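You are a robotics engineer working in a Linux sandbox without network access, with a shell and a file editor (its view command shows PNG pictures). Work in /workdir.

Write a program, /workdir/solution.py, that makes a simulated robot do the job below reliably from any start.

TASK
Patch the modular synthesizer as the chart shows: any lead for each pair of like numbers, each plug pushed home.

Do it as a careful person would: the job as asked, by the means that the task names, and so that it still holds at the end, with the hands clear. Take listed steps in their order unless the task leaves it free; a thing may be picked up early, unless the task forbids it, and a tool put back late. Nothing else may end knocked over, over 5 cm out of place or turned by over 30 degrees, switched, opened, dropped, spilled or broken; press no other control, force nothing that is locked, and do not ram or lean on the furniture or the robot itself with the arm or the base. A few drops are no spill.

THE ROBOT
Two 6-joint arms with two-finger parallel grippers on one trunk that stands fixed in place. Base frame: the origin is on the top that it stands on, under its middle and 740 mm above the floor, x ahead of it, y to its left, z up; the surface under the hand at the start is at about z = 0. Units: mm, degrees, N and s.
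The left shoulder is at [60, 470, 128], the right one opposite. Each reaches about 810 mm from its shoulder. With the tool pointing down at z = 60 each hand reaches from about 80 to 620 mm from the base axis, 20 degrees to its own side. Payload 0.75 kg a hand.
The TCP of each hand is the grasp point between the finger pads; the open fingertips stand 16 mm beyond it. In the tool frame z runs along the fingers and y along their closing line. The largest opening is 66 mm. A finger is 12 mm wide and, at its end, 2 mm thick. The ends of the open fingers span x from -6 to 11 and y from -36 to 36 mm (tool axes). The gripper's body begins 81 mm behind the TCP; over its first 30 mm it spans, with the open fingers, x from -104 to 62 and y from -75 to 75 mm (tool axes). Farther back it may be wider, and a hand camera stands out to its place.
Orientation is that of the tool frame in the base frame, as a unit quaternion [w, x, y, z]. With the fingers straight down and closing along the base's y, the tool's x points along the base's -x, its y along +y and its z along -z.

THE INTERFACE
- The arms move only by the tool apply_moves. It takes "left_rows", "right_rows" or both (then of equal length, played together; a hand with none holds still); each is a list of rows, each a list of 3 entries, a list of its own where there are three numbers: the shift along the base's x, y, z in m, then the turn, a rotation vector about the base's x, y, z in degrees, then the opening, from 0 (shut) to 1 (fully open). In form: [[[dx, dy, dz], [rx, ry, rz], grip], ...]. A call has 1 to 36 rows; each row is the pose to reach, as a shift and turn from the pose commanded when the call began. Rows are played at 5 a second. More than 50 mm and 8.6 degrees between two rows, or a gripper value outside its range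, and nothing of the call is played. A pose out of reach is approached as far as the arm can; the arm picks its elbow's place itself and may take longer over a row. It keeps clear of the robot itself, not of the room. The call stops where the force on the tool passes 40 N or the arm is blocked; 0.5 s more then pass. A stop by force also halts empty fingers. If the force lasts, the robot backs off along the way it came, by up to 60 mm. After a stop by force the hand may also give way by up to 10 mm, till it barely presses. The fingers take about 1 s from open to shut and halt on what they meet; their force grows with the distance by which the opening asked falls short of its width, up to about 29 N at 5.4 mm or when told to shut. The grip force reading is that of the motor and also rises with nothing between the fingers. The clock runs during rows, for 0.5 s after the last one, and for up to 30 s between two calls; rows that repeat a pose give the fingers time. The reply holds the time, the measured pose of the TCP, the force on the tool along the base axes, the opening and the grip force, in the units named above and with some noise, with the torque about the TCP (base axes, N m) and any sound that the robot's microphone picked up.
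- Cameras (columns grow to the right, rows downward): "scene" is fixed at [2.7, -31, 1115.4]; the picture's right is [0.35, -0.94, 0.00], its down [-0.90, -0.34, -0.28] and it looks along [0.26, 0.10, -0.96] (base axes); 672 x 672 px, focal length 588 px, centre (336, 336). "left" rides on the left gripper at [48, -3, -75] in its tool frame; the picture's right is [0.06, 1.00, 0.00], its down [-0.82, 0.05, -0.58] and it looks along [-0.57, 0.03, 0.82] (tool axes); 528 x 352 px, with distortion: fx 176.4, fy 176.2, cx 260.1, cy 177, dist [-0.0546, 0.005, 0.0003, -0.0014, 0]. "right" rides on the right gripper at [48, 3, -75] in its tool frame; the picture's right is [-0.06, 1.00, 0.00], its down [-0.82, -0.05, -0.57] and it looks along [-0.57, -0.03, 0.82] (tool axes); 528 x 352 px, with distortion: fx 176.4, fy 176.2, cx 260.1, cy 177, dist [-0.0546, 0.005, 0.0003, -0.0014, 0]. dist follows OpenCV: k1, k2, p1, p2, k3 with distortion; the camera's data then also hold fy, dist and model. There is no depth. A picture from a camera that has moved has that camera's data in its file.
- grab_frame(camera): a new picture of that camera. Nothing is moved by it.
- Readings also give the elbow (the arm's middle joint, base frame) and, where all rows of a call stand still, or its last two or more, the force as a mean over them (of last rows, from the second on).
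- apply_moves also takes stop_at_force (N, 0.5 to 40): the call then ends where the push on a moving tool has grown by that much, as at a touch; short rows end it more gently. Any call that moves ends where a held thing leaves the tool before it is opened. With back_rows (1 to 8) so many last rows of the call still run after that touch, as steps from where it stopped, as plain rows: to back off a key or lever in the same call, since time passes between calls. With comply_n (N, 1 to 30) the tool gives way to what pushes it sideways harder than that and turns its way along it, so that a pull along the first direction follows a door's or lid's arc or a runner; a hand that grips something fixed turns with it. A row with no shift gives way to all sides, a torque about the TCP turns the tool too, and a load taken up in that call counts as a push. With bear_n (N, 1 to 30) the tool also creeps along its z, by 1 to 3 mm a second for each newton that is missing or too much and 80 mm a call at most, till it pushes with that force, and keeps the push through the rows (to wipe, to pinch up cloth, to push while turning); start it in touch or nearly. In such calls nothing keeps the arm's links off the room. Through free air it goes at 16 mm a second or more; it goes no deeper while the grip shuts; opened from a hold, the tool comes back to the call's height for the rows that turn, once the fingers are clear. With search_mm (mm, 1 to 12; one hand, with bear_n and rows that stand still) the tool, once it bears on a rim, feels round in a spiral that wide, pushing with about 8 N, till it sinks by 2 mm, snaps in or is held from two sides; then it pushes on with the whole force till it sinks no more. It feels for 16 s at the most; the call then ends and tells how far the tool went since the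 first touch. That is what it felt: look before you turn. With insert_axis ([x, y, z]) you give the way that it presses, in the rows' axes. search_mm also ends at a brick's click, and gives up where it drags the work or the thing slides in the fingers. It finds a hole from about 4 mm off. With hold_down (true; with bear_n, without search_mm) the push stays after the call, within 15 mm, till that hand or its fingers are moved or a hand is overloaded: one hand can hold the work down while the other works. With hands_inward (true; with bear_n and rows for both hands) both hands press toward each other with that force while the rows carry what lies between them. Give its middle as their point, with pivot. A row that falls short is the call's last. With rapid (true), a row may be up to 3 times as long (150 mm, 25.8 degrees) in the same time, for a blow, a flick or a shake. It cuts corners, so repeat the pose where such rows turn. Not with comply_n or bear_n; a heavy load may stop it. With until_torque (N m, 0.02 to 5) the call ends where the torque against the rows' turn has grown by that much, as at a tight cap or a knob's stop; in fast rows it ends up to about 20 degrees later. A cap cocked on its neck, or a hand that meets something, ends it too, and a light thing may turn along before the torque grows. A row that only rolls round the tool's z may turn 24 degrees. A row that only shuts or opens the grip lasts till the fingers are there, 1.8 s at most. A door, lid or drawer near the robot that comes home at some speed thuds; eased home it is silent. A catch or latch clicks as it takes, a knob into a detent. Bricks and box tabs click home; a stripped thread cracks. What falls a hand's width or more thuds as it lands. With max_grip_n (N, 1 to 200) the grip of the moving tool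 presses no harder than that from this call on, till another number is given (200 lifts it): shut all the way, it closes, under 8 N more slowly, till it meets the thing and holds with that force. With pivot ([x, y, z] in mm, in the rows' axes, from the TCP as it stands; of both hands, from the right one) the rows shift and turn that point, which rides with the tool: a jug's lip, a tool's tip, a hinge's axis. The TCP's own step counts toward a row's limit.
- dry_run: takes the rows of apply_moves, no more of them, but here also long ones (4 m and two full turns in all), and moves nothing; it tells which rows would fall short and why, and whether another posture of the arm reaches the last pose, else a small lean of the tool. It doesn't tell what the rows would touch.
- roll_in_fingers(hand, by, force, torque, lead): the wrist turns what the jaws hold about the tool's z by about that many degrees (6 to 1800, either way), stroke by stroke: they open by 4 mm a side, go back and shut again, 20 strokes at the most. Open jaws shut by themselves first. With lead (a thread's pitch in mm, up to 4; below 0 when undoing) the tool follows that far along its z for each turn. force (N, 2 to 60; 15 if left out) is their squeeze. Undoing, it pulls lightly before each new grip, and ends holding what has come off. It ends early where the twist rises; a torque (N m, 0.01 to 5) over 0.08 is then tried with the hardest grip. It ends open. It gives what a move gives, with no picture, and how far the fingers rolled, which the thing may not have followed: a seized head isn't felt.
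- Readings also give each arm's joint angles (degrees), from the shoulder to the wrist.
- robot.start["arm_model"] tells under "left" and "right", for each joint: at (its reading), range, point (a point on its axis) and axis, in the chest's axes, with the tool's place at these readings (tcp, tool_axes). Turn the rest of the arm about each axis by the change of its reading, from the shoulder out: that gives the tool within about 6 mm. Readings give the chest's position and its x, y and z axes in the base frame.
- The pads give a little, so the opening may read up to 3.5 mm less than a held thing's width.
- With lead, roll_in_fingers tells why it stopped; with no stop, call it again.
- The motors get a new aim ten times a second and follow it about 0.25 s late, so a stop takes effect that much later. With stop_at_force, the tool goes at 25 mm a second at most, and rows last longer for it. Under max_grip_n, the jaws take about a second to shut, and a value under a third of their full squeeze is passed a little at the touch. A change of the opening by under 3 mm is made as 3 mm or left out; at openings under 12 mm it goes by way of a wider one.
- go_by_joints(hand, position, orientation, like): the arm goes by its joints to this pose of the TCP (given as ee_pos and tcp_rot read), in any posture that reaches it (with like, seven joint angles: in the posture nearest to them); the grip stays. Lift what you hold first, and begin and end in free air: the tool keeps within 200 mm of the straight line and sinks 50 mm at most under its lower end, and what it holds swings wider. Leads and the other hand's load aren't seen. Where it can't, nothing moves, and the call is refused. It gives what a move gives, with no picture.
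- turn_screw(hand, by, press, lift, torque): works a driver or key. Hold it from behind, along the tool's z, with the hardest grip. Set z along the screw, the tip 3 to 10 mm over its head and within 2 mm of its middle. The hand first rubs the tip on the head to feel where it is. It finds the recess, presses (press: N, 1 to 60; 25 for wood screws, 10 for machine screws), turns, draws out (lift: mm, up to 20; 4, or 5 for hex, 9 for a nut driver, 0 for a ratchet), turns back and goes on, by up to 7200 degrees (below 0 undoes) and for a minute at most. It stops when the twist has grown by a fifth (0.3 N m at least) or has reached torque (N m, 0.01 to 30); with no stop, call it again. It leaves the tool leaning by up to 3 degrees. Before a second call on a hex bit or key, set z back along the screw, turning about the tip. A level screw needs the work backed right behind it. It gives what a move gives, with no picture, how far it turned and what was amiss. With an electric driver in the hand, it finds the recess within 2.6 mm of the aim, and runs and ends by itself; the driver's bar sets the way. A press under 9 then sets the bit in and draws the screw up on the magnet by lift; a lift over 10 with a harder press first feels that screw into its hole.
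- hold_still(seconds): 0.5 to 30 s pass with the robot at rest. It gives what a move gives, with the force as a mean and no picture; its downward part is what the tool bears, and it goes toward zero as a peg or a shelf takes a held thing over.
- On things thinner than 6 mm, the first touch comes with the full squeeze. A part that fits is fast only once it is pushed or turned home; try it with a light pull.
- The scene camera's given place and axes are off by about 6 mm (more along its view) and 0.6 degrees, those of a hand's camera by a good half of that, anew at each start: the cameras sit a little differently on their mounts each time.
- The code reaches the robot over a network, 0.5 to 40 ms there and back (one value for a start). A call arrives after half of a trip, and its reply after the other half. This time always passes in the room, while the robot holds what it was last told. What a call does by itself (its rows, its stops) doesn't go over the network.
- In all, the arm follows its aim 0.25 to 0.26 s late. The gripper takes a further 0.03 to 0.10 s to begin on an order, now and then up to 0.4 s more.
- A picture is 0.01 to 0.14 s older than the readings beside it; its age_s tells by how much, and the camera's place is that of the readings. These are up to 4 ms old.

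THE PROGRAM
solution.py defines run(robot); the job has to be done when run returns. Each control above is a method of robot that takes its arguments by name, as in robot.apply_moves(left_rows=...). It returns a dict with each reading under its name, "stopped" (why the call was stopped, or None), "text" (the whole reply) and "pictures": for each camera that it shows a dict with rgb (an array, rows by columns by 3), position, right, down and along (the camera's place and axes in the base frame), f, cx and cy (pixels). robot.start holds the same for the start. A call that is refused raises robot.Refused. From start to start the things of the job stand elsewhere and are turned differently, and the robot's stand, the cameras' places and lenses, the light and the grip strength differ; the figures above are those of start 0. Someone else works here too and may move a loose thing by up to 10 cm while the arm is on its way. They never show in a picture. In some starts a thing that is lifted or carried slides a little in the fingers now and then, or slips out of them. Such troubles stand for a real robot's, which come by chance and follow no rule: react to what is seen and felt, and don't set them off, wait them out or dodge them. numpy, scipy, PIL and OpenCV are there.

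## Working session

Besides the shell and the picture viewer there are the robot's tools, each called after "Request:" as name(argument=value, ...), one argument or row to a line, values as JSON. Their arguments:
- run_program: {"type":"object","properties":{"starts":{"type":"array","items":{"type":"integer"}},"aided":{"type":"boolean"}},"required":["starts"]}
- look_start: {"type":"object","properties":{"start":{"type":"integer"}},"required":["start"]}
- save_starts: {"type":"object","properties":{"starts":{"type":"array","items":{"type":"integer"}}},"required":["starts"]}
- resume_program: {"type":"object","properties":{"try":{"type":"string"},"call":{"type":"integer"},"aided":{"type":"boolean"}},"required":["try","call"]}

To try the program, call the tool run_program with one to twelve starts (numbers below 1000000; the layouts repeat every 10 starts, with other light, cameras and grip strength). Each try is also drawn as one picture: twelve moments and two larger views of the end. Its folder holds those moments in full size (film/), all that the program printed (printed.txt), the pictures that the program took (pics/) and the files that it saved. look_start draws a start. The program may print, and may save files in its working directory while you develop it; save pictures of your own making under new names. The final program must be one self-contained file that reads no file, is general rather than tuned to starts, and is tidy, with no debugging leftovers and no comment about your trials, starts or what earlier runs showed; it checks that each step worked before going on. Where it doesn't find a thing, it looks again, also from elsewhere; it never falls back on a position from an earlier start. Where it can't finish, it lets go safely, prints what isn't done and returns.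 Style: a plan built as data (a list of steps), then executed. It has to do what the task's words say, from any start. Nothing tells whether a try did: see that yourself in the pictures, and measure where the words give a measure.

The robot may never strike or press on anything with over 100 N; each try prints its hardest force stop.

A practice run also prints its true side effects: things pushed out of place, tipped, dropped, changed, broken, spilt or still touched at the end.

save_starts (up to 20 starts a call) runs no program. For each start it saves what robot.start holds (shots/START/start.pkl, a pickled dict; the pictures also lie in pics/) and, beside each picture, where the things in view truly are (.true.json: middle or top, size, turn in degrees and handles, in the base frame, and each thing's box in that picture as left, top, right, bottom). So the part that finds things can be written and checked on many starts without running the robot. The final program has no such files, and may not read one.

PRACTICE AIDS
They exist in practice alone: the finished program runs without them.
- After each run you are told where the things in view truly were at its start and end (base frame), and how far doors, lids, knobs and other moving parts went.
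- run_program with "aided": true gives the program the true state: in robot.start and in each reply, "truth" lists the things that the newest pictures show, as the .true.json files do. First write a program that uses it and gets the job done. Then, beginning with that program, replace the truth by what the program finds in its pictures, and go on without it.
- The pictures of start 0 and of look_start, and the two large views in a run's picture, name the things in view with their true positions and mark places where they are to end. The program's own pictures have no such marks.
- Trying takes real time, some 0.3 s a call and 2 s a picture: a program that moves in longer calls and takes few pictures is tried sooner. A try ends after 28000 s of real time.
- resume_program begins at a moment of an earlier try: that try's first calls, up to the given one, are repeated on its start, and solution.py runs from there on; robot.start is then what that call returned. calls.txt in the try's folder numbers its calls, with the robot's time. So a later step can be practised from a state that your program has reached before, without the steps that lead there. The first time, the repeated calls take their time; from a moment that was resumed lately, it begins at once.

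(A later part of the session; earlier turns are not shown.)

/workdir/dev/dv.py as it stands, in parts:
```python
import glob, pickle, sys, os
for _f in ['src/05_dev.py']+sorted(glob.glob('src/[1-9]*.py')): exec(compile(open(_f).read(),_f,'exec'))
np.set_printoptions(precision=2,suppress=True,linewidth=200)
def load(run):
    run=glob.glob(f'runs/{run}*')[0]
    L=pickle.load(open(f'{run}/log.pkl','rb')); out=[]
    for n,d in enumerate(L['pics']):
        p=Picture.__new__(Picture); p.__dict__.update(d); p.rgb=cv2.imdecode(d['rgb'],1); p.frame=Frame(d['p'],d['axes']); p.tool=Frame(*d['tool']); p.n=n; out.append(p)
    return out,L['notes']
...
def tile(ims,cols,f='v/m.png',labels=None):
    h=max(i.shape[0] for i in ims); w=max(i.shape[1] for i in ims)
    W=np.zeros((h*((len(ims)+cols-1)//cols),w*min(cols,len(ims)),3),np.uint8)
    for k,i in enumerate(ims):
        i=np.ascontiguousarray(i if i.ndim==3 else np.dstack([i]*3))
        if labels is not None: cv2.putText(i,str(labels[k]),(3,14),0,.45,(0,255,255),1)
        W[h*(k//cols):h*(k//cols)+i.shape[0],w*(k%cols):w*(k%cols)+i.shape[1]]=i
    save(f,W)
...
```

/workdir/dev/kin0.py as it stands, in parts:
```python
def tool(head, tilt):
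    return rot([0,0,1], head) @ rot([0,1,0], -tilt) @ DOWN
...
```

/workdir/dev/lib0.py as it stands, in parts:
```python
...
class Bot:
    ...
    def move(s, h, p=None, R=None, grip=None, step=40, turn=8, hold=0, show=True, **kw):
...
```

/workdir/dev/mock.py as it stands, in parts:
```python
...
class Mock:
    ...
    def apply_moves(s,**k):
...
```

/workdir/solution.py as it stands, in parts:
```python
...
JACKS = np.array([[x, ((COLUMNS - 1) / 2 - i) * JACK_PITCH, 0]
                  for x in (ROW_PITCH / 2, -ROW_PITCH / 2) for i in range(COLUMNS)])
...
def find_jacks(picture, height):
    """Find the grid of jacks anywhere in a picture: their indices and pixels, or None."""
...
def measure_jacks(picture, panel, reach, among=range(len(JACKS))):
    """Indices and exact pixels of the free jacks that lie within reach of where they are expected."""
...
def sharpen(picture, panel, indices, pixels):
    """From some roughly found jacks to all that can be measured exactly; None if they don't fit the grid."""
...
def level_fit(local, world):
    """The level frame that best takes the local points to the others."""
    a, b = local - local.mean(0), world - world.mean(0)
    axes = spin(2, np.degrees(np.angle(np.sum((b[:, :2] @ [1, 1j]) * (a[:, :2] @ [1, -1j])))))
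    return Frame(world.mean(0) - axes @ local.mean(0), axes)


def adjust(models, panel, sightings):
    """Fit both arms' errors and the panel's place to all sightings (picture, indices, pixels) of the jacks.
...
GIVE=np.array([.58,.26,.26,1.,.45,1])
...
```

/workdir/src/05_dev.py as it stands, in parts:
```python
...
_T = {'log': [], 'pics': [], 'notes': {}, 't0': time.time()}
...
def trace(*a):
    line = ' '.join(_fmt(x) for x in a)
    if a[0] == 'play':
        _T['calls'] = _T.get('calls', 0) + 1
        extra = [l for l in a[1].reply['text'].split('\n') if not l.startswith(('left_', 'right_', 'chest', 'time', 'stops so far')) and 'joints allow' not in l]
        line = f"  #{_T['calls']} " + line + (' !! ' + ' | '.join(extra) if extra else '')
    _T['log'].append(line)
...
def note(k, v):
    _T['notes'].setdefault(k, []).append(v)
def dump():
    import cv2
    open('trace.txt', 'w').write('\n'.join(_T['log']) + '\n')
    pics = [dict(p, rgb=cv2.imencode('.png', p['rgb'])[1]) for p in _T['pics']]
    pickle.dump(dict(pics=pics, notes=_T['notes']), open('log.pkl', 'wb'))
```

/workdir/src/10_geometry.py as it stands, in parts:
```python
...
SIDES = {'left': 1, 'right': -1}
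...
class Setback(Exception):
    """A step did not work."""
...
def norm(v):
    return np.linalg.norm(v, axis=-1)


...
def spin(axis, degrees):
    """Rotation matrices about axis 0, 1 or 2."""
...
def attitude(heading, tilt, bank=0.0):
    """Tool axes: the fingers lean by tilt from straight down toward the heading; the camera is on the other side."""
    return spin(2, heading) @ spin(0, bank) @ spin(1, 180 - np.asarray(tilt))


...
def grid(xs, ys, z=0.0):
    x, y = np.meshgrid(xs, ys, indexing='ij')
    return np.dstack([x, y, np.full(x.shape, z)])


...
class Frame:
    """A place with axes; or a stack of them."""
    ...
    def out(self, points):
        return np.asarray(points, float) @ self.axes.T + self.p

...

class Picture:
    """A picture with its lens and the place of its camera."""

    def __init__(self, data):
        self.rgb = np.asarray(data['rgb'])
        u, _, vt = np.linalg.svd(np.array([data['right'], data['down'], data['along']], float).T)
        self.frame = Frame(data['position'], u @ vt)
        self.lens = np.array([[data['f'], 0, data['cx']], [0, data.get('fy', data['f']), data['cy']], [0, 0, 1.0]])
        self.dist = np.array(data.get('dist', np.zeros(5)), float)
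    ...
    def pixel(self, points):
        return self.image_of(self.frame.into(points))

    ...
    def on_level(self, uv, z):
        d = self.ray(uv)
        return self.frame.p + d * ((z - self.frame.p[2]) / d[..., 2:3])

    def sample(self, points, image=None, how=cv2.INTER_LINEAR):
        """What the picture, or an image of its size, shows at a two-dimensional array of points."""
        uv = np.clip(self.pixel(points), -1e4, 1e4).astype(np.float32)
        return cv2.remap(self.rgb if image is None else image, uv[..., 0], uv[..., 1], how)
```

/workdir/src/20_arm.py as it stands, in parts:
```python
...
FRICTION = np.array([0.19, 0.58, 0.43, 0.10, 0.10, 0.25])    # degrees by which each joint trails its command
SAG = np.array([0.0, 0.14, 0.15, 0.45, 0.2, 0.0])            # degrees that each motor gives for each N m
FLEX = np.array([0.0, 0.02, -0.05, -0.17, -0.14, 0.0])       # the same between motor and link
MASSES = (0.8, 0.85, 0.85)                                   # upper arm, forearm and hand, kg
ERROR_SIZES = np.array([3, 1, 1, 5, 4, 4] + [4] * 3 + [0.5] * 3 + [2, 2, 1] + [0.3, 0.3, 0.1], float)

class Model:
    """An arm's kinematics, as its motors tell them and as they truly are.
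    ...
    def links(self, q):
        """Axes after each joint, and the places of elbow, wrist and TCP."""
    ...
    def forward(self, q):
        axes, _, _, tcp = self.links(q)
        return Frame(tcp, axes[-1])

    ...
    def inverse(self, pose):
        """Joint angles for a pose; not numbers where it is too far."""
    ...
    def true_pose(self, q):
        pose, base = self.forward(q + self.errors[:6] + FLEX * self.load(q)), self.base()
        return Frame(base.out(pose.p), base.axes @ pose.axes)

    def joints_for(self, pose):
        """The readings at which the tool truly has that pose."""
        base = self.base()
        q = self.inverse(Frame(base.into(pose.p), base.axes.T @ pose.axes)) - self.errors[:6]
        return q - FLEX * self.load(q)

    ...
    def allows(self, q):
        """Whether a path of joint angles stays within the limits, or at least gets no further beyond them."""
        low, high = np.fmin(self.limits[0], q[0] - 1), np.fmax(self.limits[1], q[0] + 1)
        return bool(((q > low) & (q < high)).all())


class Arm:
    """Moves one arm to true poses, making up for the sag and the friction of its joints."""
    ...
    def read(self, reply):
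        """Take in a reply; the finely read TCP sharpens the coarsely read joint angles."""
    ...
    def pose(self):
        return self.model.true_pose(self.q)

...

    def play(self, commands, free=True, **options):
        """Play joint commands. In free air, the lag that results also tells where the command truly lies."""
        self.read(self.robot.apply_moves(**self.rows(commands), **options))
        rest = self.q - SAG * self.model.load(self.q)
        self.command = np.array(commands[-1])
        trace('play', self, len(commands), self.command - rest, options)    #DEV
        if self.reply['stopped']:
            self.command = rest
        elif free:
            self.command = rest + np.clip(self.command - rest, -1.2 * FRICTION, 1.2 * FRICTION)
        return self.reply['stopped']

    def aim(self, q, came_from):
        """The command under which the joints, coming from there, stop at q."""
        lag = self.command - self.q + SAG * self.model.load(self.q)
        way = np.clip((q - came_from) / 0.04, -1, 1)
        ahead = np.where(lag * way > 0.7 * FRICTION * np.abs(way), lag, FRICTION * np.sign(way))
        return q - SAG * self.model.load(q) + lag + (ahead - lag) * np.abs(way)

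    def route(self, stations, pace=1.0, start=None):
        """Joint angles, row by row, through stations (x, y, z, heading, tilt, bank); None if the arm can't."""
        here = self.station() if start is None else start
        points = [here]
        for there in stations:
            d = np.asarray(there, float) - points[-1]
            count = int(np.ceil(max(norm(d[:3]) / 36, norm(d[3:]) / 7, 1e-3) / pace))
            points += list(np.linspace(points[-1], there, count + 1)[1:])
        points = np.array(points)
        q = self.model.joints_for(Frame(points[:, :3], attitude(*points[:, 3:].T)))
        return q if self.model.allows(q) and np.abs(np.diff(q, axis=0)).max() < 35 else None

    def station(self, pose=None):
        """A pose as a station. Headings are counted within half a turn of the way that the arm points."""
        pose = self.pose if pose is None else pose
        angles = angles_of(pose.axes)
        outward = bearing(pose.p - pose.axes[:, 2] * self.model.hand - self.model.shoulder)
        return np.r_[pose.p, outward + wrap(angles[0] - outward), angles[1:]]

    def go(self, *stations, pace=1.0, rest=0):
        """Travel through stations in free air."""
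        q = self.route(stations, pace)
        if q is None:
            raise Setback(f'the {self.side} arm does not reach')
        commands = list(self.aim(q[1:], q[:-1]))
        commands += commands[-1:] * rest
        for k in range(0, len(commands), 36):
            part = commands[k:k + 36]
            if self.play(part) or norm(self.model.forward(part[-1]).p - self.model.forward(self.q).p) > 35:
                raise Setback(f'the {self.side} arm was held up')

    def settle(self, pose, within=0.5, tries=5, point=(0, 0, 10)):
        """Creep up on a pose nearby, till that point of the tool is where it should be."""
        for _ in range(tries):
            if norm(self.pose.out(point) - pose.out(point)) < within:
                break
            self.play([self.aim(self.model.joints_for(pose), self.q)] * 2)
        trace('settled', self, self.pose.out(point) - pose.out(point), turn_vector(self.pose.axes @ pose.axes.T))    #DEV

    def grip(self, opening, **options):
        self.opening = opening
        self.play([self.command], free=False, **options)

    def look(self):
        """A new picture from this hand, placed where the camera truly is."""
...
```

View /workdir/v/m.png

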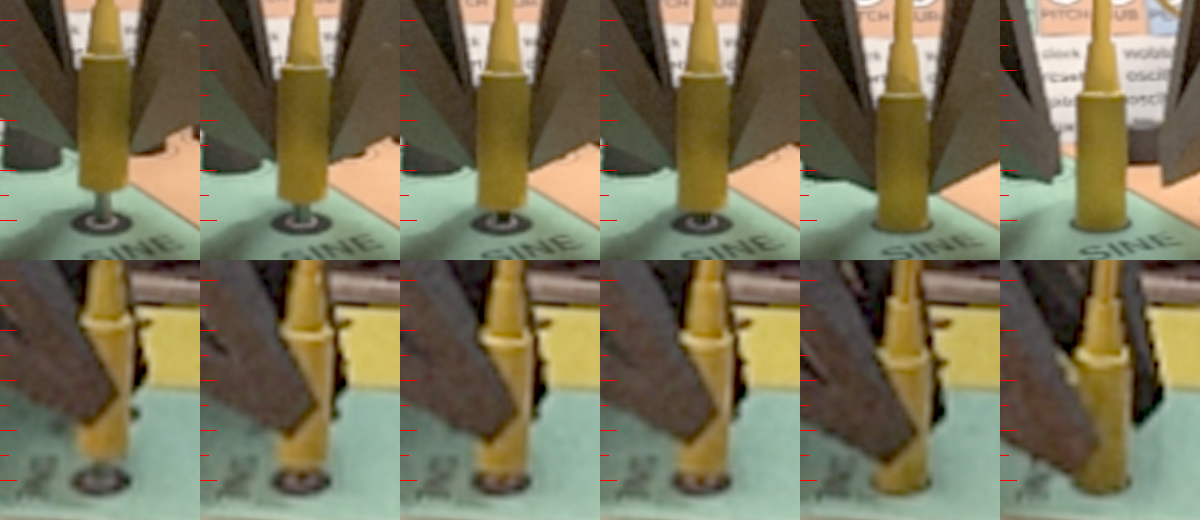

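```bash
cd /workdir && python3 - <<'E'
s=open('src/20_arm.py').read()
s=s.replace("""MASSES = (""","""GIVE = np.array([0.64, 0.28, 0.26, 0.98, 0.5, 1.0])          # degrees of command that raise 1 N m against a stop
MASSES = (""")
s=s.replace("""ERROR_SIZES =""","""ROOM = 85.0                                                  # how far an upper arm may lean out toward the walls
ERROR_SIZES =""")
s=s.replace("""        return bool(((q > low) & (q < high)).all())
""","""        lean = self.links(q)[0][1][:, 1, 2] * self.upper * np.sign(self.shoulder[1])
        return bool(((q > low) & (q < high)).all() and lean.max() < max(ROOM, lean[0] + 3))

    def levers(self, q, point):
        \"\"\"The torque on each joint for each newton along x, y and z at a point of the tool.\"\"\"
        poses = self.forward(q + np.vstack([np.zeros(6), 0.01 * np.eye(6)]))
        places = poses.p + poses.axes @ point
        return (places[1:] - places[0]) / np.radians(0.01) / 1000
""")
i=s.index("    def play(self"); j=s.index("    def aim(self")
s=s[:i]+'''    def played(self, reply, command, free):
        """Take in the reply to a move. In free air, the lag also tells where the command truly lies."""
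        self.read(reply)
        rest = self.q - SAG * self.model.load(self.q)
        self.command = np.array(command)
        trace('play', self, self.command - rest)    #DEV
        if reply['stopped']:
            self.command = rest
        elif free and norm(self.force) < 9:
            self.command = rest + np.clip(self.command - rest, -1.2 * FRICTION, 1.2 * FRICTION)

    def play(self, commands, free=True, **options):
        self.played(self.robot.apply_moves(**self.rows(commands), **options), commands[-1], free)
        return self.reply['stopped']

'''+s[j:]
i=s.index("    def route(self"); j=s.index("    def station(self")
s=s[:i]+'''    def route(self, stations, counts=None):
        """Joint angles, row by row, through stations (x, y, z, heading, tilt, bank); None if the arm can't."""
        counts = row_counts(stations) if counts is None else counts
        points = np.vstack([stations[0]] + [np.linspace(a, b, n + 1)[1:] for a, b, n in zip(stations, stations[1:], counts)])
        q = self.model.joints_for(pose_at(points))
        return q if self.model.allows(q) and np.abs(np.diff(q, axis=0)).max() < 35 else None

'''+s[j:]
i=s.index("    def go(self"); j=s.index("    def settle(self")
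s=s[:i]+'''    def reaches(self, *stations):
        return self.route([self.station(), *stations]) is not None

    def go(self, *stations, **manner):
        travel({self: stations}, **manner)

'''+s[j:]
s=s.replace('''    def grip(self''','''    def press(self, pose, force, point, rows=4):
        """Held up at about that pose, bear on what holds the tool with a force through one of its points."""
        q = self.model.joints_for(pose)
        self.play([q - SAG * self.model.load(q) + GIVE * (self.model.levers(q, point) @ force)] * rows, free=False)

    def grip(self''')
s+='''

def row_counts(stations, pace=1.0):
    """How many rows each leg between stations takes."""
    legs = np.diff(np.array(stations, float), axis=0)
    return np.ceil(np.maximum(norm(legs[:, :3]) / 36, norm(legs[:, 3:]) / 6.5) / pace + 1e-6).astype(int)


def travel(ways, pace=1.0, rest=0):
    """Move arms through free air together, each through its own stations."""
    ways = {arm: [arm.station(), *stations] for arm, stations in ways.items()}
    counts = np.max([row_counts(stations, pace) for stations in ways.values()], axis=0)
    commands = {}
    for arm, stations in ways.items():
        q = arm.route(stations, counts)
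        if q is None:
            trace('no route', arm.side, np.array(stations))    #DEV
            raise Setback(f'the {arm.side} arm does not reach')
        commands[arm] = np.pad(arm.aim(q[1:], q[:-1]), ((0, rest), (0, 0)), 'edge')
    for k in range(0, counts.sum() + rest, 36):
        parts = {arm: whole[k:k + 36] for arm, whole in commands.items()}
        rows = {name: value for arm, part in parts.items() for name, value in arm.rows(part).items()}
        reply = next(iter(ways)).robot.apply_moves(**rows)
        for arm, part in parts.items():
            arm.played(reply, part[-1], free=True)
        if reply['stopped'] or any(norm(arm.model.true_pose(part[-1]).p - arm.pose.p) > 35 for arm, part in parts.items()):
            raise Setback('an arm was held up')
'''
open('src/20_arm.py','w').write(s)
s=open('src/10_geometry.py').read()
s=s.replace('''class Picture:''','''def pose_at(station):
    """The tool's pose at a station: x, y, z, heading, tilt and bank."""
    station = np.asarray(station, float)
    return Frame(station[..., :3], attitude(*station[..., 3:].T))


def station_for(place, point, heading, tilt, bank=0.0):
    """The station that puts a point of the tool at a place."""
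    return np.r_[place - attitude(heading, tilt, bank) @ point, heading, tilt, bank]


class Picture:''')
open('src/10_geometry.py','w').write(s)
s=open('src/05_dev.py').read()
s=s.replace("""        _T['calls'] = _T.get('calls', 0) + 1
        extra""","""        _T['calls'] = _T.get('calls', 0) + (a[1].reply is not _T.get('reply'))
        _T['reply'] = a[1].reply
        extra""")
open('src/05_dev.py','w').write(s)
E
cat > dev/p10.py <<'E'

def survey(arms):
    models={s:a.model for s,a in arms.items()}
    travel({a:[[250,a.sense*330,230,0,0,0]] for a in arms.values()})
    panel=None; sightings=[]
    for a in arms.values():
        s=a.sense
        a.go([290,s*60,165,0,-10,0],rest=2)
        pic=a.look(); f=find_jacks(pic,48)
        if panel is None: panel=level_fit(JACKS[f[0]],pic.on_level(f[1],48))
        sightings.append((pic,)+sharpen(pic,panel,*f)); panel,m=adjust(models,panel,sightings)
        for x,y,z,head,tilt in [(70,110,70,0,-25),(20,60,60,-30,0),(0,20,90,-80,5),(20,40,75,-50,45),(20,110,75,-25,45),(0,-40,50,0,50),(0,90,100,-70,30),(20,120,130,0,0),(20,150,90,50,-30),(0,150,80,90,-40),(0,170,140,80,-20)]:
            st=np.r_[panel.out([x,s*y,z]),s*head,tilt,0]
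            if not a.reaches(st): trace('skip',st); continue
            a.go(st,rest=2); pic=a.look()
            f=sharpen(pic,panel,*measure_jacks(pic,panel,12))
            if f is None: trace('none'); continue
            pre=norm(pic.pixel(panel.out(JACKS[f[0]]))-f[1]).mean()
            sightings.append((pic,)+f); panel,m=adjust(models,panel,sightings)
            trace('calib',len(f[0]),pre,m.max(),panel.p)
        a.go([250,s*330,230,0,0,0])
    for a in arms.values(): trace('errors',a.model.errors)
    note('calib',dict(errors={s:m.errors for s,m in models.items()},panel=(panel.p,panel.axes)))
    return panel
def chart(a):
    a.go([280,a.sense*200,240,0,55,0],[300,a.sense*30,230,0,60,0],rest=2); a.look()
    a.go([280,a.sense*300,240,0,30,0])
def scan(a):
    s=a.sense
    for x,y,z,h,t in ((170,260,160,-20,0),(270,300,160,-10,0),(360,340,160,-10,10),(450,380,160,-10,20),(520,400,150,-10,25)):
        a.go([x,s*y,z,s*h,t,0],rest=2); a.look()
    a.go([250,s*350,230,0,0,0])
def run(robot):
    try:
        arms={s:Arm(robot,s) for s in SIDES}
        panel=survey(arms)
        for a in arms.values(): chart(a); scan(a)
    finally: dump()
E
cat src/05_dev.py src/[123]*.py dev/p10.py > solution.py
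cat > /tmp/r.py <<'E'
import sys,json; sys.path.insert(0,'dev')
from dv import *
class R: pass
for s in range(20):
    r=R(); r.start=pickle.load(open(f'shots/{s}/start.pkl','rb'))
    for side in SIDES:
        a=Arm(r,side); e=a.sense
        ok=a.reaches([250,e*330,230,0,0,0],[280,e*200,240,0,55,0],[300,e*30,230,0,60,0],[280,e*300,240,0,30,0],*[[x,e*y,z,e*h,t,0] for x,y,z,h,t in ((170,260,160,-20,0),(270,300,160,-10,0),(360,340,160,-10,10),(450,380,160,-10,20),(520,400,150,-10,25))],[250,e*350,230,0,0,0])
        if s<10: print(s,a.station().round(),a.reaches([250,e*330,230,0,0,0]),ok,end=' | ' if e>0 else '\n')
for st in ([250,330,230,0,0,0],[280,200,240,0,55,0],[280,300,240,0,30,0],[170,260,160,-20,0,0],[250,350,230,0,0,0],[265,265,235,0,27,0]):
    m=Model(r.start,'left'); q=m.inverse(pose_at(st)); print(st,q,m.links(q)[0][1][1,2]*m.upper)
E
python3 /tmp/r.py
```

```text
0 [300. 292. 307.  -0.  -1.   1.] True False | 0 [288.  -7. 225.   0.  -1.  -1.] True False
1 [315. 162. 224.  -0.  -1.   1.] True False | 1 [339. -91. 223.   1.  -1.  -1.] True False
2 [357. 218. 218.  -0.  -1.   1.] True False | 2 [284. -43. 216.   1.  -1.  -1.] True False
3 [379. 245. 222.  -0.  -1.   1.] True False | 3 [343. -79. 220.   1.  -1.  -1.] True False
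4 [354. 222. 226.  -0.  -1.   1.] True False | 4 [277. -78. 279.   1.  -1.  -1.] True False
5 [317. 156. 223.  -0.  -1.   1.] True False | 5 [339. -90. 222.   1.  -1.  -1.] True False
6 [294. 198. 309.  -0.  -1.   1.] True False | 6 [285. -35. 250.   1.  -1.  -1.] True False
7 [300. 188. 292.  -0.  -1.   1.] True False | 7 [343. -78. 223.   1.  -1.  -1.] True False
8 [368. 280. 256.  -0.  -1.   1.] True False | 8 [347. -52. 223.   1.  -1.  -1.] True False
9 [312. 164. 225.  -0.  -1.   1.] True False | 9 [ 332. -117.  224.    1.   -1.   -1.] True False
[250, 330, 230, 0, 0, 0] [ 36.38 -23.3  112.8   -0.    90.5   36.38] 71.77155906970043
[280, 200, 240, 0, 55, 0] [ 78.2  -13.77 119.04 -57.58  71.79  96.2 ] 71.28344331051018
[280, 300, 240, 0, 30, 0] [ 54.75 -28.68 119.98 -25.42  72.05  59.12] 119.90000673904844
[170, 260, 160, -20, 0, 0] [ 62.35 -21.56 124.89  -0.    76.67  42.35] 99.55755867908816
[250, 350, 230, 0, 0, 0] [ 32.28 -25.47 114.46  -0.    91.01  32.28] 70.2280938408869
[265, 265, 235, 0, 27, 0] [ 60.85 -23.49 116.15 -24.26  74.8   64.7 ] 106.4706968349409
```

```bash
cd /workdir && sed -i 's/a.go(\[280,a.sense\*200,240,0,55,0\],/a.go([290,a.sense*220,230,0,10,0],/; s/a.go(\[280,a.sense\*300,240,0,30,0\])/a.go([290,a.sense*220,230,0,10,0])/; s/(170,260,160,-20,0)/(160,220,160,-10,0)/' dev/p10.py && cat src/05_dev.py src/[123]*.py dev/p10.py > solution.py && sed -i 's/\[280,e\*200,240,0,55,0\]/[290,e*220,230,0,10,0]/; s/\[280,e\*300,240,0,30,0\]/[290,e*220,230,0,10,0]/; s/(170,260,160,-20,0)/(160,220,160,-10,0)/' /tmp/r.py && python3 /tmp/r.py | head -3
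```

```text
0 [300. 292. 307.  -0.  -1.   1.] True True | 0 [288.  -7. 225.   0.  -1.  -1.] True True
1 [315. 162. 224.  -0.  -1.   1.] True True | 1 [339. -91. 223.   1.  -1.  -1.] True True
2 [357. 218. 218.  -0.  -1.   1.] True True | 2 [284. -43. 216.   1.  -1.  -1.] True True
```

Request:
run_program(
  starts=[0,1,2,3,4,5,6,7,8,9],
)

```text
start 0: the program ran to its end; ended at 101 s after 77 calls; force stops 0; side effects: none; picture: runs/015_start0/film.png
truly, at the start (base frame, mm): red patch lead middle [206.0, 391.0, 4.0]; red plug middle [173.0, 282.0, 5.0], turned 168.0 degrees; red plug middle [206.0, 285.0, 5.0], turned 167.0 degrees; orange patch lead middle [245.0, 397.0, 2.0]; orange plug middle [247.0, 290.0, 5.0], turned 39.0 degrees; orange plug middle [277.0, 289.0, 5.0], turned -178.0 degrees; yellow patch lead middle [315.0, 416.0, 2.0]; yellow plug middle [311.0, 306.0, 5.0], turned 21.0 degrees; yellow plug middle [343.0, 310.0, 5.0], turned 36.0 degrees; green patch lead middle [374.0, 411.0, 2.0]; green plug middle [371.0, 301.0, 5.0], turned 160.0 degrees; green plug middle [404.0, 305.0, 5.0], turned 172.0 degrees; blue patch lead middle [512.0, 447.0, 2.0]; blue plug middle [474.0, 344.0, 5.0], turned 74.0 degrees; blue plug middle [507.0, 337.0, 5.0], turned 14.0 degrees; purple patch lead middle [209.0, -331.0, 2.0]
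truly, at the end (base frame, mm): red patch lead middle [206.0, 391.0, 4.0]; red plug middle [173.0, 282.0, 5.0], turned 168.0 degrees; red plug middle [206.0, 285.0, 5.0], turned 167.0 degrees; orange patch lead middle [245.0, 397.0, 2.0]; orange plug middle [247.0, 290.0, 5.0], turned 39.0 degrees; orange plug middle [277.0, 289.0, 5.0], turned -178.0 degrees; yellow patch lead middle [315.0, 416.0, 2.0]; yellow plug middle [311.0, 306.0, 5.0], turned 21.0 degrees; yellow plug middle [343.0, 310.0, 5.0], turned 36.0 degrees; green patch lead middle [374.0, 411.0, 2.0]; green plug middle [371.0, 301.0, 5.0], turned 160.0 degrees; green plug middle [404.0, 305.0, 5.0], turned 172.0 degrees; blue patch lead middle [512.0, 447.0, 2.0]; blue plug middle [474.0, 344.0, 5.0], turned 74.0 degrees; blue plug middle [507.0, 337.0, 5.0], turned 14.0 degrees; purple patch lead middle [209.0, -331.0, 2.0]

start 1: the program ran to its end; ended at 102 s after 79 calls; force stops 0; side effects: none; picture: runs/015_start1/film.png
truly, at the start (base frame, mm): red patch lead middle [284.0, 354.0, -1.0]; red plug middle [252.0, 249.0, 2.0], turned 145.0 degrees; red plug middle [285.0, 244.0, 2.0], turned 15.0 degrees; orange patch lead middle [352.0, 374.0, -1.0]; orange plug middle [327.0, 266.0, 2.0], turned 10.0 degrees; orange plug middle [360.0, 264.0, 2.0], turned 25.0 degrees; yellow patch lead middle [398.0, 331.0, -1.0]; yellow plug middle [390.0, 221.0, 2.0], turned 19.0 degrees; yellow plug middle [423.0, 223.0, 2.0], turned 34.0 degrees; green patch lead middle [485.0, 343.0, -1.0]; green plug middle [462.0, 235.0, 2.0], turned 155.0 degrees; green plug middle [495.0, 233.0, 2.0], turned 158.0 degrees; blue patch lead middle [601.0, 336.0, -1.0]; blue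 plug middle [573.0, 230.0, 2.0], turned 80.0 degrees; blue plug middle [605.0, 226.0, 2.0], turned 19.0 degrees; purple patch lead middle [261.0, -398.0, 0.0]
truly, at the end (base frame, mm): red patch lead middle [284.0, 354.0, -1.0]; red plug middle [252.0, 249.0, 2.0], turned 145.0 degrees; red plug middle [285.0, 244.0, 2.0], turned 15.0 degrees; orange patch lead middle [352.0, 374.0, -1.0]; orange plug middle [327.0, 266.0, 2.0], turned 10.0 degrees; orange plug middle [360.0, 264.0, 2.0], turned 25.0 degrees; yellow patch lead middle [398.0, 331.0, -1.0]; yellow plug middle [390.0, 221.0, 2.0], turned 19.0 degrees; yellow plug middle [423.0, 223.0, 2.0], turned 34.0 degrees; green patch lead middle [485.0, 343.0, -1.0]; green plug middle [462.0, 235.0, 2.0], turned 155.0 degrees; green plug middle [495.0, 233.0, 2.0], turned 158.0 degrees; blue patch lead middle [601.0, 336.0, -1.0]; blue plug middle [573.0, 230.0, 2.0], turned 80.0 degrees; blue plug middle [605.0, 226.0, 2.0], turned 19.0 degrees; purple patch lead middle [261.0, -398.0, 0.0]

start 2: the program ran to its end; ended at 104 s after 79 calls; force stops 0; side effects: none; picture: runs/015_start2/film.png
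truly, at the start (base frame, mm): red patch lead middle [214.0, 218.0, -7.0]; red plug middle [186.0, 123.0, -5.0], turned 67.0 degrees; red plug middle [215.0, 107.0, -5.0], turned 116.0 degrees; orange patch lead middle [249.0, 351.0, -7.0]; orange plug middle [233.0, 242.0, -5.0], turned 6.0 degrees; orange plug middle [266.0, 242.0, -5.0], turned 38.0 degrees; yellow patch lead middle [328.0, 351.0, -7.0]; yellow plug middle [324.0, 241.0, -5.0], turned 21.0 degrees; yellow plug middle [357.0, 245.0, -5.0], turned 36.0 degrees; green patch lead middle [397.0, 396.0, -7.0]; green plug middle [400.0, 286.0, -5.0], turned 169.0 degrees; green plug middle [433.0, 292.0, -5.0], turned 172.0 degrees; blue patch lead middle [514.0, 391.0, -7.0]; blue plug middle [518.0, 282.0, -5.0], turned 96.0 degrees; blue plug middle [550.0, 288.0, -5.0], turned 36.0 degrees; purple patch lead middle [266.0, -293.0, -7.0]
truly, at the end (base frame, mm): red patch lead middle [214.0, 218.0, -7.0]; red plug middle [186.0, 123.0, -5.0], turned 67.0 degrees; red plug middle [215.0, 107.0, -5.0], turned 116.0 degrees; orange patch lead middle [249.0, 351.0, -7.0]; orange plug middle [233.0, 242.0, -5.0], turned 6.0 degrees; orange plug middle [266.0, 242.0, -5.0], turned 38.0 degrees; yellow patch lead middle [328.0, 351.0, -7.0]; yellow plug middle [324.0, 241.0, -5.0], turned 21.0 degrees; yellow plug middle [357.0, 245.0, -5.0], turned 36.0 degrees; green patch lead middle [397.0, 396.0, -7.0]; green plug middle [400.0, 286.0, -5.0], turned 169.0 degrees; green plug middle [433.0, 292.0, -5.0], turned 172.0 degrees; blue patch lead middle [514.0, 391.0, -7.0]; blue plug middle [518.0, 282.0, -5.0], turned 96.0 degrees; blue plug middle [550.0, 288.0, -5.0], turned 36.0 degrees; purple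 patch lead middle [266.0, -293.0, -7.0]

start 3: the program ran to its end; ended at 102 s after 79 calls; force stops 0; side effects: none; picture: runs/015_start3/film.png
truly, at the start (base frame, mm): red patch lead middle [154.0, 302.0, -3.0]; red plug middle [82.0, 218.0, 0.0], turned 121.0 degrees; red plug middle [110.0, 200.0, 0.0], turned -9.0 degrees; orange patch lead middle [278.0, 376.0, -3.0]; orange plug middle [273.0, 266.0, 0.0], turned 21.0 degrees; orange plug middle [306.0, 269.0, 0.0], turned 35.0 degrees; yellow patch lead middle [373.0, 409.0, -3.0]; yellow plug middle [348.0, 301.0, 0.0], turned 11.0 degrees; yellow plug middle [381.0, 299.0, 0.0], turned 25.0 degrees; green patch lead middle [435.0, 364.0, -3.0]; green plug middle [422.0, 255.0, 0.0], turned 161.0 degrees; green plug middle [455.0, 256.0, 0.0], turned 163.0 degrees; blue patch lead middle [523.0, 398.0, -3.0]; blue plug middle [489.0, 293.0, 0.0], turned 77.0 degrees; blue plug middle [522.0, 288.0, 0.0], turned 17.0 degrees; purple patch lead middle [104.0, -288.0, -3.0]
truly, at the end (base frame, mm): red patch lead middle [154.0, 302.0, -3.0]; red plug middle [82.0, 218.0, 0.0], turned 121.0 degrees; red plug middle [110.0, 200.0, 0.0], turned -9.0 degrees; orange patch lead middle [278.0, 376.0, -3.0]; orange plug middle [273.0, 266.0, 0.0], turned 21.0 degrees; orange plug middle [306.0, 269.0, 0.0], turned 35.0 degrees; yellow patch lead middle [373.0, 409.0, -3.0]; yellow plug middle [348.0, 301.0, 0.0], turned 11.0 degrees; yellow plug middle [381.0, 299.0, 0.0], turned 25.0 degrees; green patch lead middle [435.0, 364.0, -3.0]; green plug middle [422.0, 255.0, 0.0], turned 161.0 degrees; green plug middle [455.0, 256.0, 0.0], turned 163.0 degrees; blue patch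 lead middle [523.0, 398.0, -3.0]; blue plug middle [489.0, 293.0, 0.0], turned 77.0 degrees; blue plug middle [522.0, 288.0, 0.0], turned 17.0 degrees; purple patch lead middle [104.0, -288.0, -3.0]

start 4: the program ran to its end; ended at 102 s after 79 calls; force stops 0; side effects: none; picture: runs/015_start4/film.png
truly, at the start (base frame, mm): red patch lead middle [177.0, 304.0, 4.0]; red plug middle [134.0, 209.0, 3.0], turned 164.0 degrees; orange patch lead middle [245.0, 349.0, 2.0]; orange plug middle [257.0, 249.0, 3.0], turned -5.0 degrees; orange plug middle [294.0, 243.0, 3.0], turned 32.0 degrees; yellow patch lead middle [366.0, 347.0, 1.0]; yellow plug middle [353.0, 239.0, 3.0], turned 175.0 degrees; yellow plug middle [384.0, 239.0, 3.0], turned 10.0 degrees; green patch lead middle [397.0, 392.0, 1.0]; green plug middle [410.0, 288.0, 4.0], turned -33.0 degrees; green plug middle [446.0, 288.0, 3.0], turned -169.0 degrees; blue patch lead middle [561.0, 351.0, 1.0]; blue plug middle [536.0, 244.0, 3.0], turned 81.0 degrees; blue plug middle [569.0, 241.0, 3.0], turned 21.0 degrees; purple patch lead middle [193.0, -331.0, 1.0]; purple plug middle [172.0, -223.0, 3.0], turned 12.0 degrees
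truly, at the end (base frame, mm): red patch lead middle [177.0, 304.0, 4.0]; orange patch lead middle [245.0, 349.0, 2.0]; orange plug middle [257.0, 249.0, 3.0], turned -5.0 degrees; yellow patch lead middle [366.0, 347.0, 1.0]; green patch lead middle [397.0, 392.0, 1.0]; green plug middle [410.0, 288.0, 4.0], turned -33.0 degrees; green plug middle [446.0, 288.0, 3.0], turned -169.0 degrees; blue patch lead middle [561.0, 351.0, 1.0]; blue plug middle [536.0, 244.0, 3.0], turned 81.0 degrees; blue plug middle [569.0, 241.0, 3.0], turned 21.0 degrees; purple patch lead middle [193.0, -331.0, 1.0]; purple plug middle [172.0, -223.0, 3.0], turned 12.0 degrees; purple plug middle [205.0, -222.0, 3.0], turned 32.0 degrees; pink patch lead middle [256.0, -354.0, 1.0]; pink plug middle [249.0, -244.0, 3.0], turned 31.0 degrees; pink plug middle [282.0, -247.0, 3.0], turned 13.0 degrees

start 5: the program ran to its end; ended at 104 s after 79 calls; force stops 0; side effects: none; picture: runs/015_start5/film.png
truly, at the start (base frame, mm): red patch lead middle [275.0, 324.0, 0.0]; red plug middle [205.0, 239.0, 1.0], turned -32.0 degrees; red plug middle [234.0, 222.0, 1.0], turned -32.0 degrees; orange patch lead middle [295.0, 316.0, 3.0]; orange plug middle [301.0, 205.0, 1.0], turned 3.0 degrees; orange plug middle [337.0, 223.0, 1.0], turned 30.0 degrees; yellow patch lead middle [438.0, 326.0, 1.0]; yellow plug middle [369.0, 236.0, 1.0], turned 149.0 degrees; yellow plug middle [402.0, 225.0, 1.0], turned 148.0 degrees; green patch lead middle [473.0, 342.0, 4.0]; green plug middle [441.0, 237.0, 2.0], turned 178.0 degrees; green plug middle [476.0, 233.0, 1.0], turned 176.0 degrees; blue patch lead middle [506.0, 346.0, 1.0]; blue plug middle [506.0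, 239.0, 1.0], turned 14.0 degrees; blue plug middle [547.0, 240.0, 1.0], turned 13.0 degrees; purple patch lead middle [189.0, -370.0, -1.0]
truly, at the end (base frame, mm): red patch lead middle [275.0, 324.0, 0.0]; red plug middle [205.0, 239.0, 1.0], turned -32.0 degrees; red plug middle [234.0, 222.0, 1.0], turned -32.0 degrees; orange patch lead middle [295.0, 316.0, 3.0]; orange plug middle [301.0, 205.0, 1.0], turned 3.0 degrees; orange plug middle [337.0, 223.0, 1.0], turned 30.0 degrees; yellow patch lead middle [438.0, 326.0, 1.0]; yellow plug middle [369.0, 236.0, 1.0], turned 149.0 degrees; yellow plug middle [402.0, 225.0, 1.0], turned 148.0 degrees; green patch lead middle [473.0, 342.0, 4.0]; green plug middle [441.0, 237.0, 2.0], turned 178.0 degrees; green plug middle [476.0, 233.0, 1.0], turned 176.0 degrees; blue patch lead middle [506.0, 346.0, 1.0]; blue plug middle [506.0, 239.0, 1.0], turned 14.0 degrees; blue plug middle [547.0, 240.0, 1.0], turned 13.0 degrees; purple patch lead middle [189.0, -370.0, -1.0]

start 6: the program ran to its end; ended at 102 s after 79 calls; force stops 0; side effects: none; picture: runs/015_start6/film.png
truly, at the start (base frame, mm): red patch lead middle [136.0, 235.0, -1.0]; red plug middle [103.0, 130.0, 2.0], turned 144.0 degrees; red plug middle [136.0, 125.0, 2.0], turned 14.0 degrees; orange patch lead middle [284.0, 380.0, -1.0]; orange plug middle [247.0, 276.0, 2.0], turned 4.0 degrees; orange plug middle [279.0, 270.0, 2.0], turned 18.0 degrees; yellow patch lead middle [340.0, 403.0, -1.0]; yellow plug middle [322.0, 294.0, 2.0], turned 14.0 degrees; yellow plug middle [355.0, 294.0, 2.0], turned 29.0 degrees; green patch lead middle [399.0, 391.0, -1.0]; green plug middle [389.0, 281.0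, 2.0], turned 161.0 degrees; green plug middle [422.0, 283.0, 2.0], turned 165.0 degrees; blue patch lead middle [466.0, 437.0, -1.0]; blue plug middle [470.0, 327.0, 2.0], turned 97.0 degrees; blue plug middle [503.0, 333.0, 2.0], turned 36.0 degrees; purple patch lead middle [187.0, -247.0, -1.0]
truly, at the end (base frame, mm): red patch lead middle [136.0, 235.0, -1.0]; red plug middle [103.0, 130.0, 2.0], turned 144.0 degrees; red plug middle [136.0, 125.0, 2.0], turned 14.0 degrees; orange patch lead middle [284.0, 380.0, -1.0]; orange plug middle [247.0, 276.0, 2.0], turned 4.0 degrees; orange plug middle [279.0, 270.0, 2.0], turned 18.0 degrees; yellow patch lead middle [340.0, 403.0, -1.0]; yellow plug middle [322.0, 294.0, 2.0], turned 14.0 degrees; yellow plug middle [355.0, 294.0, 2.0], turned 29.0 degrees; green patch lead middle [399.0, 391.0, -1.0]; green plug middle [389.0, 281.0, 2.0], turned 161.0 degrees; green plug middle [422.0, 283.0, 2.0], turned 165.0 degrees; blue patch lead middle [466.0, 437.0, -1.0]; blue plug middle [470.0, 327.0, 2.0], turned 97.0 degrees; blue plug middle [503.0, 333.0, 2.0], turned 36.0 degrees; purple patch lead middle [187.0, -247.0, -1.0]

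start 7: the program ran to its end; ended at 104 s after 79 calls; force stops 0; side effects: none; picture: runs/015_start7/film.png
truly, at the start (base frame, mm): red patch lead middle [218.0, 350.0, 1.0]; red plug middle [154.0, 256.0, 2.0], turned 151.0 degrees; red plug middle [187.0, 249.0, 2.0], turned 150.0 degrees; orange patch lead middle [261.0, 328.0, 1.0]; orange plug middle [260.0, 216.0, 2.0], turned -178.0 degrees; orange plug middle [290.0, 225.0, 2.0], turned -171.0 degrees; yellow patch lead middle [364.0, 360.0, 1.0]; yellow plug middle [357.0, 249.0, 2.0], turned -178.0 degrees; yellow plug middle [386.0, 255.0, 2.0], turned -176.0 degrees; green patch lead middle [409.0, 360.0, 2.0]; green plug middle [424.0, 254.0, 2.0], turned -167.0 degrees; green plug middle [455.0, 257.0, 2.0], turned -163.0 degrees; blue patch lead middle [568.0, 382.0, 0.0]; blue plug middle [500.0, 295.0, 2.0], turned 56.0 degrees; blue plug middle [529.0, 279.0, 2.0], turned -4.0 degrees; purple patch lead middle [218.0, -327.0, 0.0]
truly, at the end (base frame, mm): red patch lead middle [218.0, 350.0, 1.0]; red plug middle [154.0, 256.0, 2.0], turned 151.0 degrees; red plug middle [187.0, 249.0, 2.0], turned 150.0 degrees; orange patch lead middle [261.0, 328.0, 1.0]; orange plug middle [260.0, 216.0, 2.0], turned -178.0 degrees; orange plug middle [290.0, 225.0, 2.0], turned -171.0 degrees; yellow patch lead middle [364.0, 360.0, 1.0]; yellow plug middle [357.0, 249.0, 2.0], turned -178.0 degrees; yellow plug middle [386.0, 255.0, 2.0], turned -176.0 degrees; green patch lead middle [409.0, 360.0, 2.0]; green plug middle [424.0, 254.0, 2.0], turned -167.0 degrees; green plug middle [455.0, 257.0, 2.0], turned -163.0 degrees; blue patch lead middle [568.0, 382.0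, 0.0]; blue plug middle [500.0, 295.0, 2.0], turned 56.0 degrees; blue plug middle [529.0, 279.0, 2.0], turned -4.0 degrees; purple patch lead middle [218.0, -327.0, 0.0]

start 8: the program ran to its end; ended at 102 s after 79 calls; force stops 0; side effects: none; picture: runs/015_start8/film.png
truly, at the start (base frame, mm): red patch lead middle [213.0, 331.0, 0.0]; red plug middle [138.0, 251.0, 3.0], turned 118.0 degrees; red plug middle [165.0, 232.0, 3.0], turned -12.0 degrees; orange patch lead middle [362.0, 405.0, 0.0]; orange plug middle [317.0, 304.0, 3.0], turned -1.0 degrees; orange plug middle [349.0, 296.0, 3.0], turned 14.0 degrees; yellow patch lead middle [416.0, 390.0, 0.0]; yellow plug middle [389.0, 284.0, 3.0], turned 9.0 degrees; yellow plug middle [422.0, 281.0, 3.0], turned 24.0 degrees; green patch lead middle [496.0, 271.0, 0.0]; green plug middle [414.0, 198.0, 3.0], turned 119.0 degrees; green plug middle [439.0, 177.0, 3.0], turned 122.0 degrees; blue patch lead middle [603.0, 383.0, 0.0]; blue plug middle [585.0, 274.0, 3.0], turned 85.0 degrees; blue plug middle [618.0, 274.0, 3.0], turned 25.0 degrees; purple patch lead middle [100.0, -256.0, 0.0]
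truly, at the end (base frame, mm): red patch lead middle [213.0, 331.0, 0.0]; red plug middle [138.0, 251.0, 3.0], turned 118.0 degrees; red plug middle [165.0, 232.0, 3.0], turned -12.0 degrees; orange patch lead middle [362.0, 405.0, 0.0]; orange plug middle [317.0, 304.0, 3.0], turned -1.0 degrees; orange plug middle [349.0, 296.0, 3.0], turned 14.0 degrees; yellow plug middle [389.0, 284.0, 3.0], turned 9.0 degrees; yellow plug middle [422.0, 281.0, 3.0], turned 24.0 degrees; green patch lead middle [496.0, 271.0, 0.0]; green plug middle [414.0, 198.0, 3.0], turned 119.0 degrees; green plug middle [439.0, 177.0, 3.0], turned 122.0 degrees; blue patch lead middle [603.0, 383.0, 0.0]; blue plug middle [585.0, 274.0, 3.0], turned 85.0 degrees; blue plug middle [618.0, 274.0, 3.0], turned 25.0 degrees; purple patch lead middle [100.0, -256.0, 0.0]; purple plug middle [108.0, -146.0, 3.0], turned -3.0 degrees

start 9: the program ran to its end; ended at 102 s after 79 calls; force stops 0; side effects: none; picture: runs/015_start9/film.png
truly, at the start (base frame, mm): red patch lead middle [183.0, 334.0, 0.0]; red plug middle [125.0, 241.0, 2.0], turned 130.0 degrees; red plug middle [155.0, 228.0, 2.0], turned 0.0 degrees; orange patch lead middle [252.0, 367.0, 0.0]; orange plug middle [208.0, 266.0, 2.0], turned 0.0 degrees; orange plug middle [240.0, 258.0, 2.0], turned 16.0 degrees; yellow patch lead middle [406.0, 332.0, 0.0]; yellow plug middle [370.0, 228.0, 2.0], turned 5.0 degrees; yellow plug middle [402.0, 222.0, 2.0], turned 20.0 degrees; green patch lead middle [464.0, 347.0, 0.0]; green plug middle [438.0, 240.0, 2.0], turned 153.0 degrees; green plug middle [471.0, 238.0, 2.0], turned 156.0 degrees; blue patch lead middle [543.0, 391.0, 0.0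]; blue plug middle [519.0, 284.0, 2.0], turned 82.0 degrees; blue plug middle [552.0, 281.0, 2.0], turned 22.0 degrees; purple patch lead middle [85.0, -233.0, 0.0]
truly, at the end (base frame, mm): red patch lead middle [183.0, 334.0, 0.0]; red plug middle [125.0, 241.0, 2.0], turned 130.0 degrees; red plug middle [155.0, 228.0, 2.0], turned 0.0 degrees; orange patch lead middle [252.0, 367.0, 0.0]; orange plug middle [208.0, 266.0, 2.0], turned 0.0 degrees; orange plug middle [240.0, 258.0, 2.0], turned 16.0 degrees; yellow patch lead middle [406.0, 332.0, 0.0]; yellow plug middle [370.0, 228.0, 2.0], turned 5.0 degrees; yellow plug middle [402.0, 222.0, 2.0], turned 20.0 degrees; green patch lead middle [464.0, 347.0, 0.0]; green plug middle [438.0, 240.0, 2.0], turned 153.0 degrees; green plug middle [471.0, 238.0, 2.0], turned 156.0 degrees; blue patch lead middle [543.0, 391.0, 0.0]; blue plug middle [519.0, 284.0, 2.0], turned 82.0 degrees; blue plug middle [552.0, 281.0, 2.0], turned 22.0 degrees; purple patch lead middle [85.0, -233.0, 0.0]
```

```bash
cd /workdir; for s in 0 1 2 3 4 5 6 7 8 9; do echo $s $(grep -c calib runs/015_start$s/trace.txt) $(grep calib runs/015_start$s/trace.txt | tail -1) $(grep -c '!!' runs/015_start$s/trace.txt); done
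cat > /tmp/r.py <<'E'
import sys,json; sys.path.insert(0,'dev')
from dv import *
ims=[]
for s in (0,1,3,4,5,8):
    P,N=load(f'015_start{s}')
    c=[p for p in P if p.who=='chart']; t=[p for p in P if p.who=='scan']
    ims+=[c[s%2].rgb[::-1,::-1][90:,60:468],t[2+5*(s%2)].rgb[::-1,::-1][90:,60:468]]
tile(ims[0::2]+ims[1::2],3)
E
python3 /tmp/r.py
```

```text
0 20 calib 9 0.30 0.37 [233.62, 15.28, 52.63] 0
1 21 calib 10 0.15 0.66 [252.61, -1.3, 47.99] 0
2 22 calib 8 0.35 0.45 [311.41, 10.61, 43.8] 0
3 21 calib 9 0.07 0.41 [244.38, 39.49, 45.17] 0
4 22 calib 9 0.52 0.43 [259.3, 8.76, 50.18] 0
5 22 calib 8 0.24 0.42 [248.28, -20.11, 47.17] 0
6 22 calib 8 0.25 0.55 [282.27, 47.96, 49.14] 0
7 22 calib 8 0.41 0.37 [314.14, -23.42, 48.66] 0
8 22 calib 8 0.10 0.45 [241.36, 44.36, 49.42] 0
9 22 calib 10 0.57 0.39 [300.27, 0.19, 48.29] 0
```

View /workdir/v/m.png

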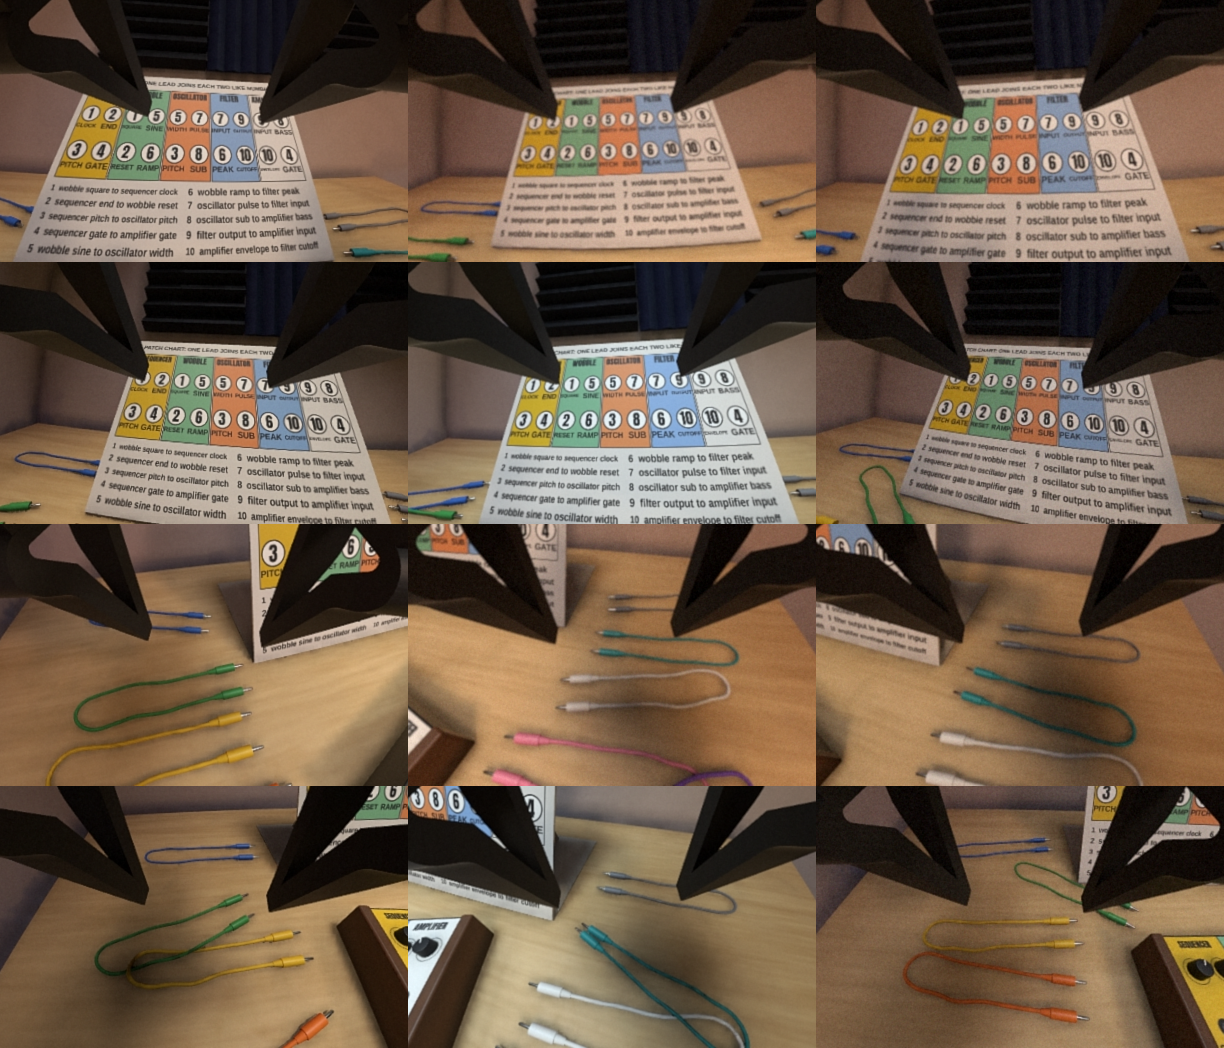

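```bash
cd /workdir && cat > /tmp/r.py <<'E'
import sys,json; sys.path.insert(0,'dev')
from dv import *
from scipy.optimize import minimize
ims=[]
for s in range(10):
    P,N=load(f'015_start{s}'); tz=N['calib'][0]['panel'][0][2]-52
    c=[p for p in P if p.who=='chart']
    G=grid(np.arange(20,200,3.),np.arange(-170,170,3.))
    def fr(x): return Frame([x[0],0,tz],spin(2,x[1])@spin(1,-x[2]))
    g=[np.log(cv2.GaussianBlur(p.rgb.astype(np.float32),(0,0),1)+20) for p in c]
    def cost(x):
        a,b=[p.sample(fr(x).out(G),i) for p,i in zip(c,g)]
        a=a-cv2.blur(a,(15,15)); b=b-cv2.blur(b,(15,15)); a=a.clip(-.3,.3); b=b.clip(-.3,.3)
        return -(a*b).sum()/np.sqrt((a*a).sum()*(b*b).sum())
    x0=min(([x,y,t] for x in range(380,540,8) for y in (-10,-5,0,5,10) for t in (50,55,60)),key=cost)
    r=minimize(cost,x0,method='Nelder-Mead',options=dict(initial_simplex=np.array(x0)+np.vstack([np.zeros(3),np.diag([4,2,2])])))
    print(s,r.x,round(r.fun,2))
    if s in (1,5): 
        im=np.ascontiguousarray(c[1].sample(fr(r.x).out(grid(np.arange(320,-20,-.8),np.arange(260,-250,-.8))),how=cv2.INTER_CUBIC))
        for k in range(0,320,50): cv2.putText(im,f'-{k}',(0,int((320-k)/.8)+4),0,.4,(255,0,0))
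        ims.append(im)
tile(ims,2)
E
python3 /tmp/r.py
```

```text
0 [448.01   0.86  62.13] -0.85
1 [481.83  -4.57  59.86] -0.92
2 [466.25   5.21  59.58] -0.98
3 [430.91  -1.01  60.97] -0.74
4 [453.61  -1.38  61.36] -0.98
5 [461.5   -4.71  66.39] -0.93
6 [447.59   5.8   60.7 ] -0.82
7 [471.07  -0.02  59.8 ] -0.98
8 [468.47  -7.81  63.41] -0.96
9 [463.41  -3.82  60.85] -0.98
```

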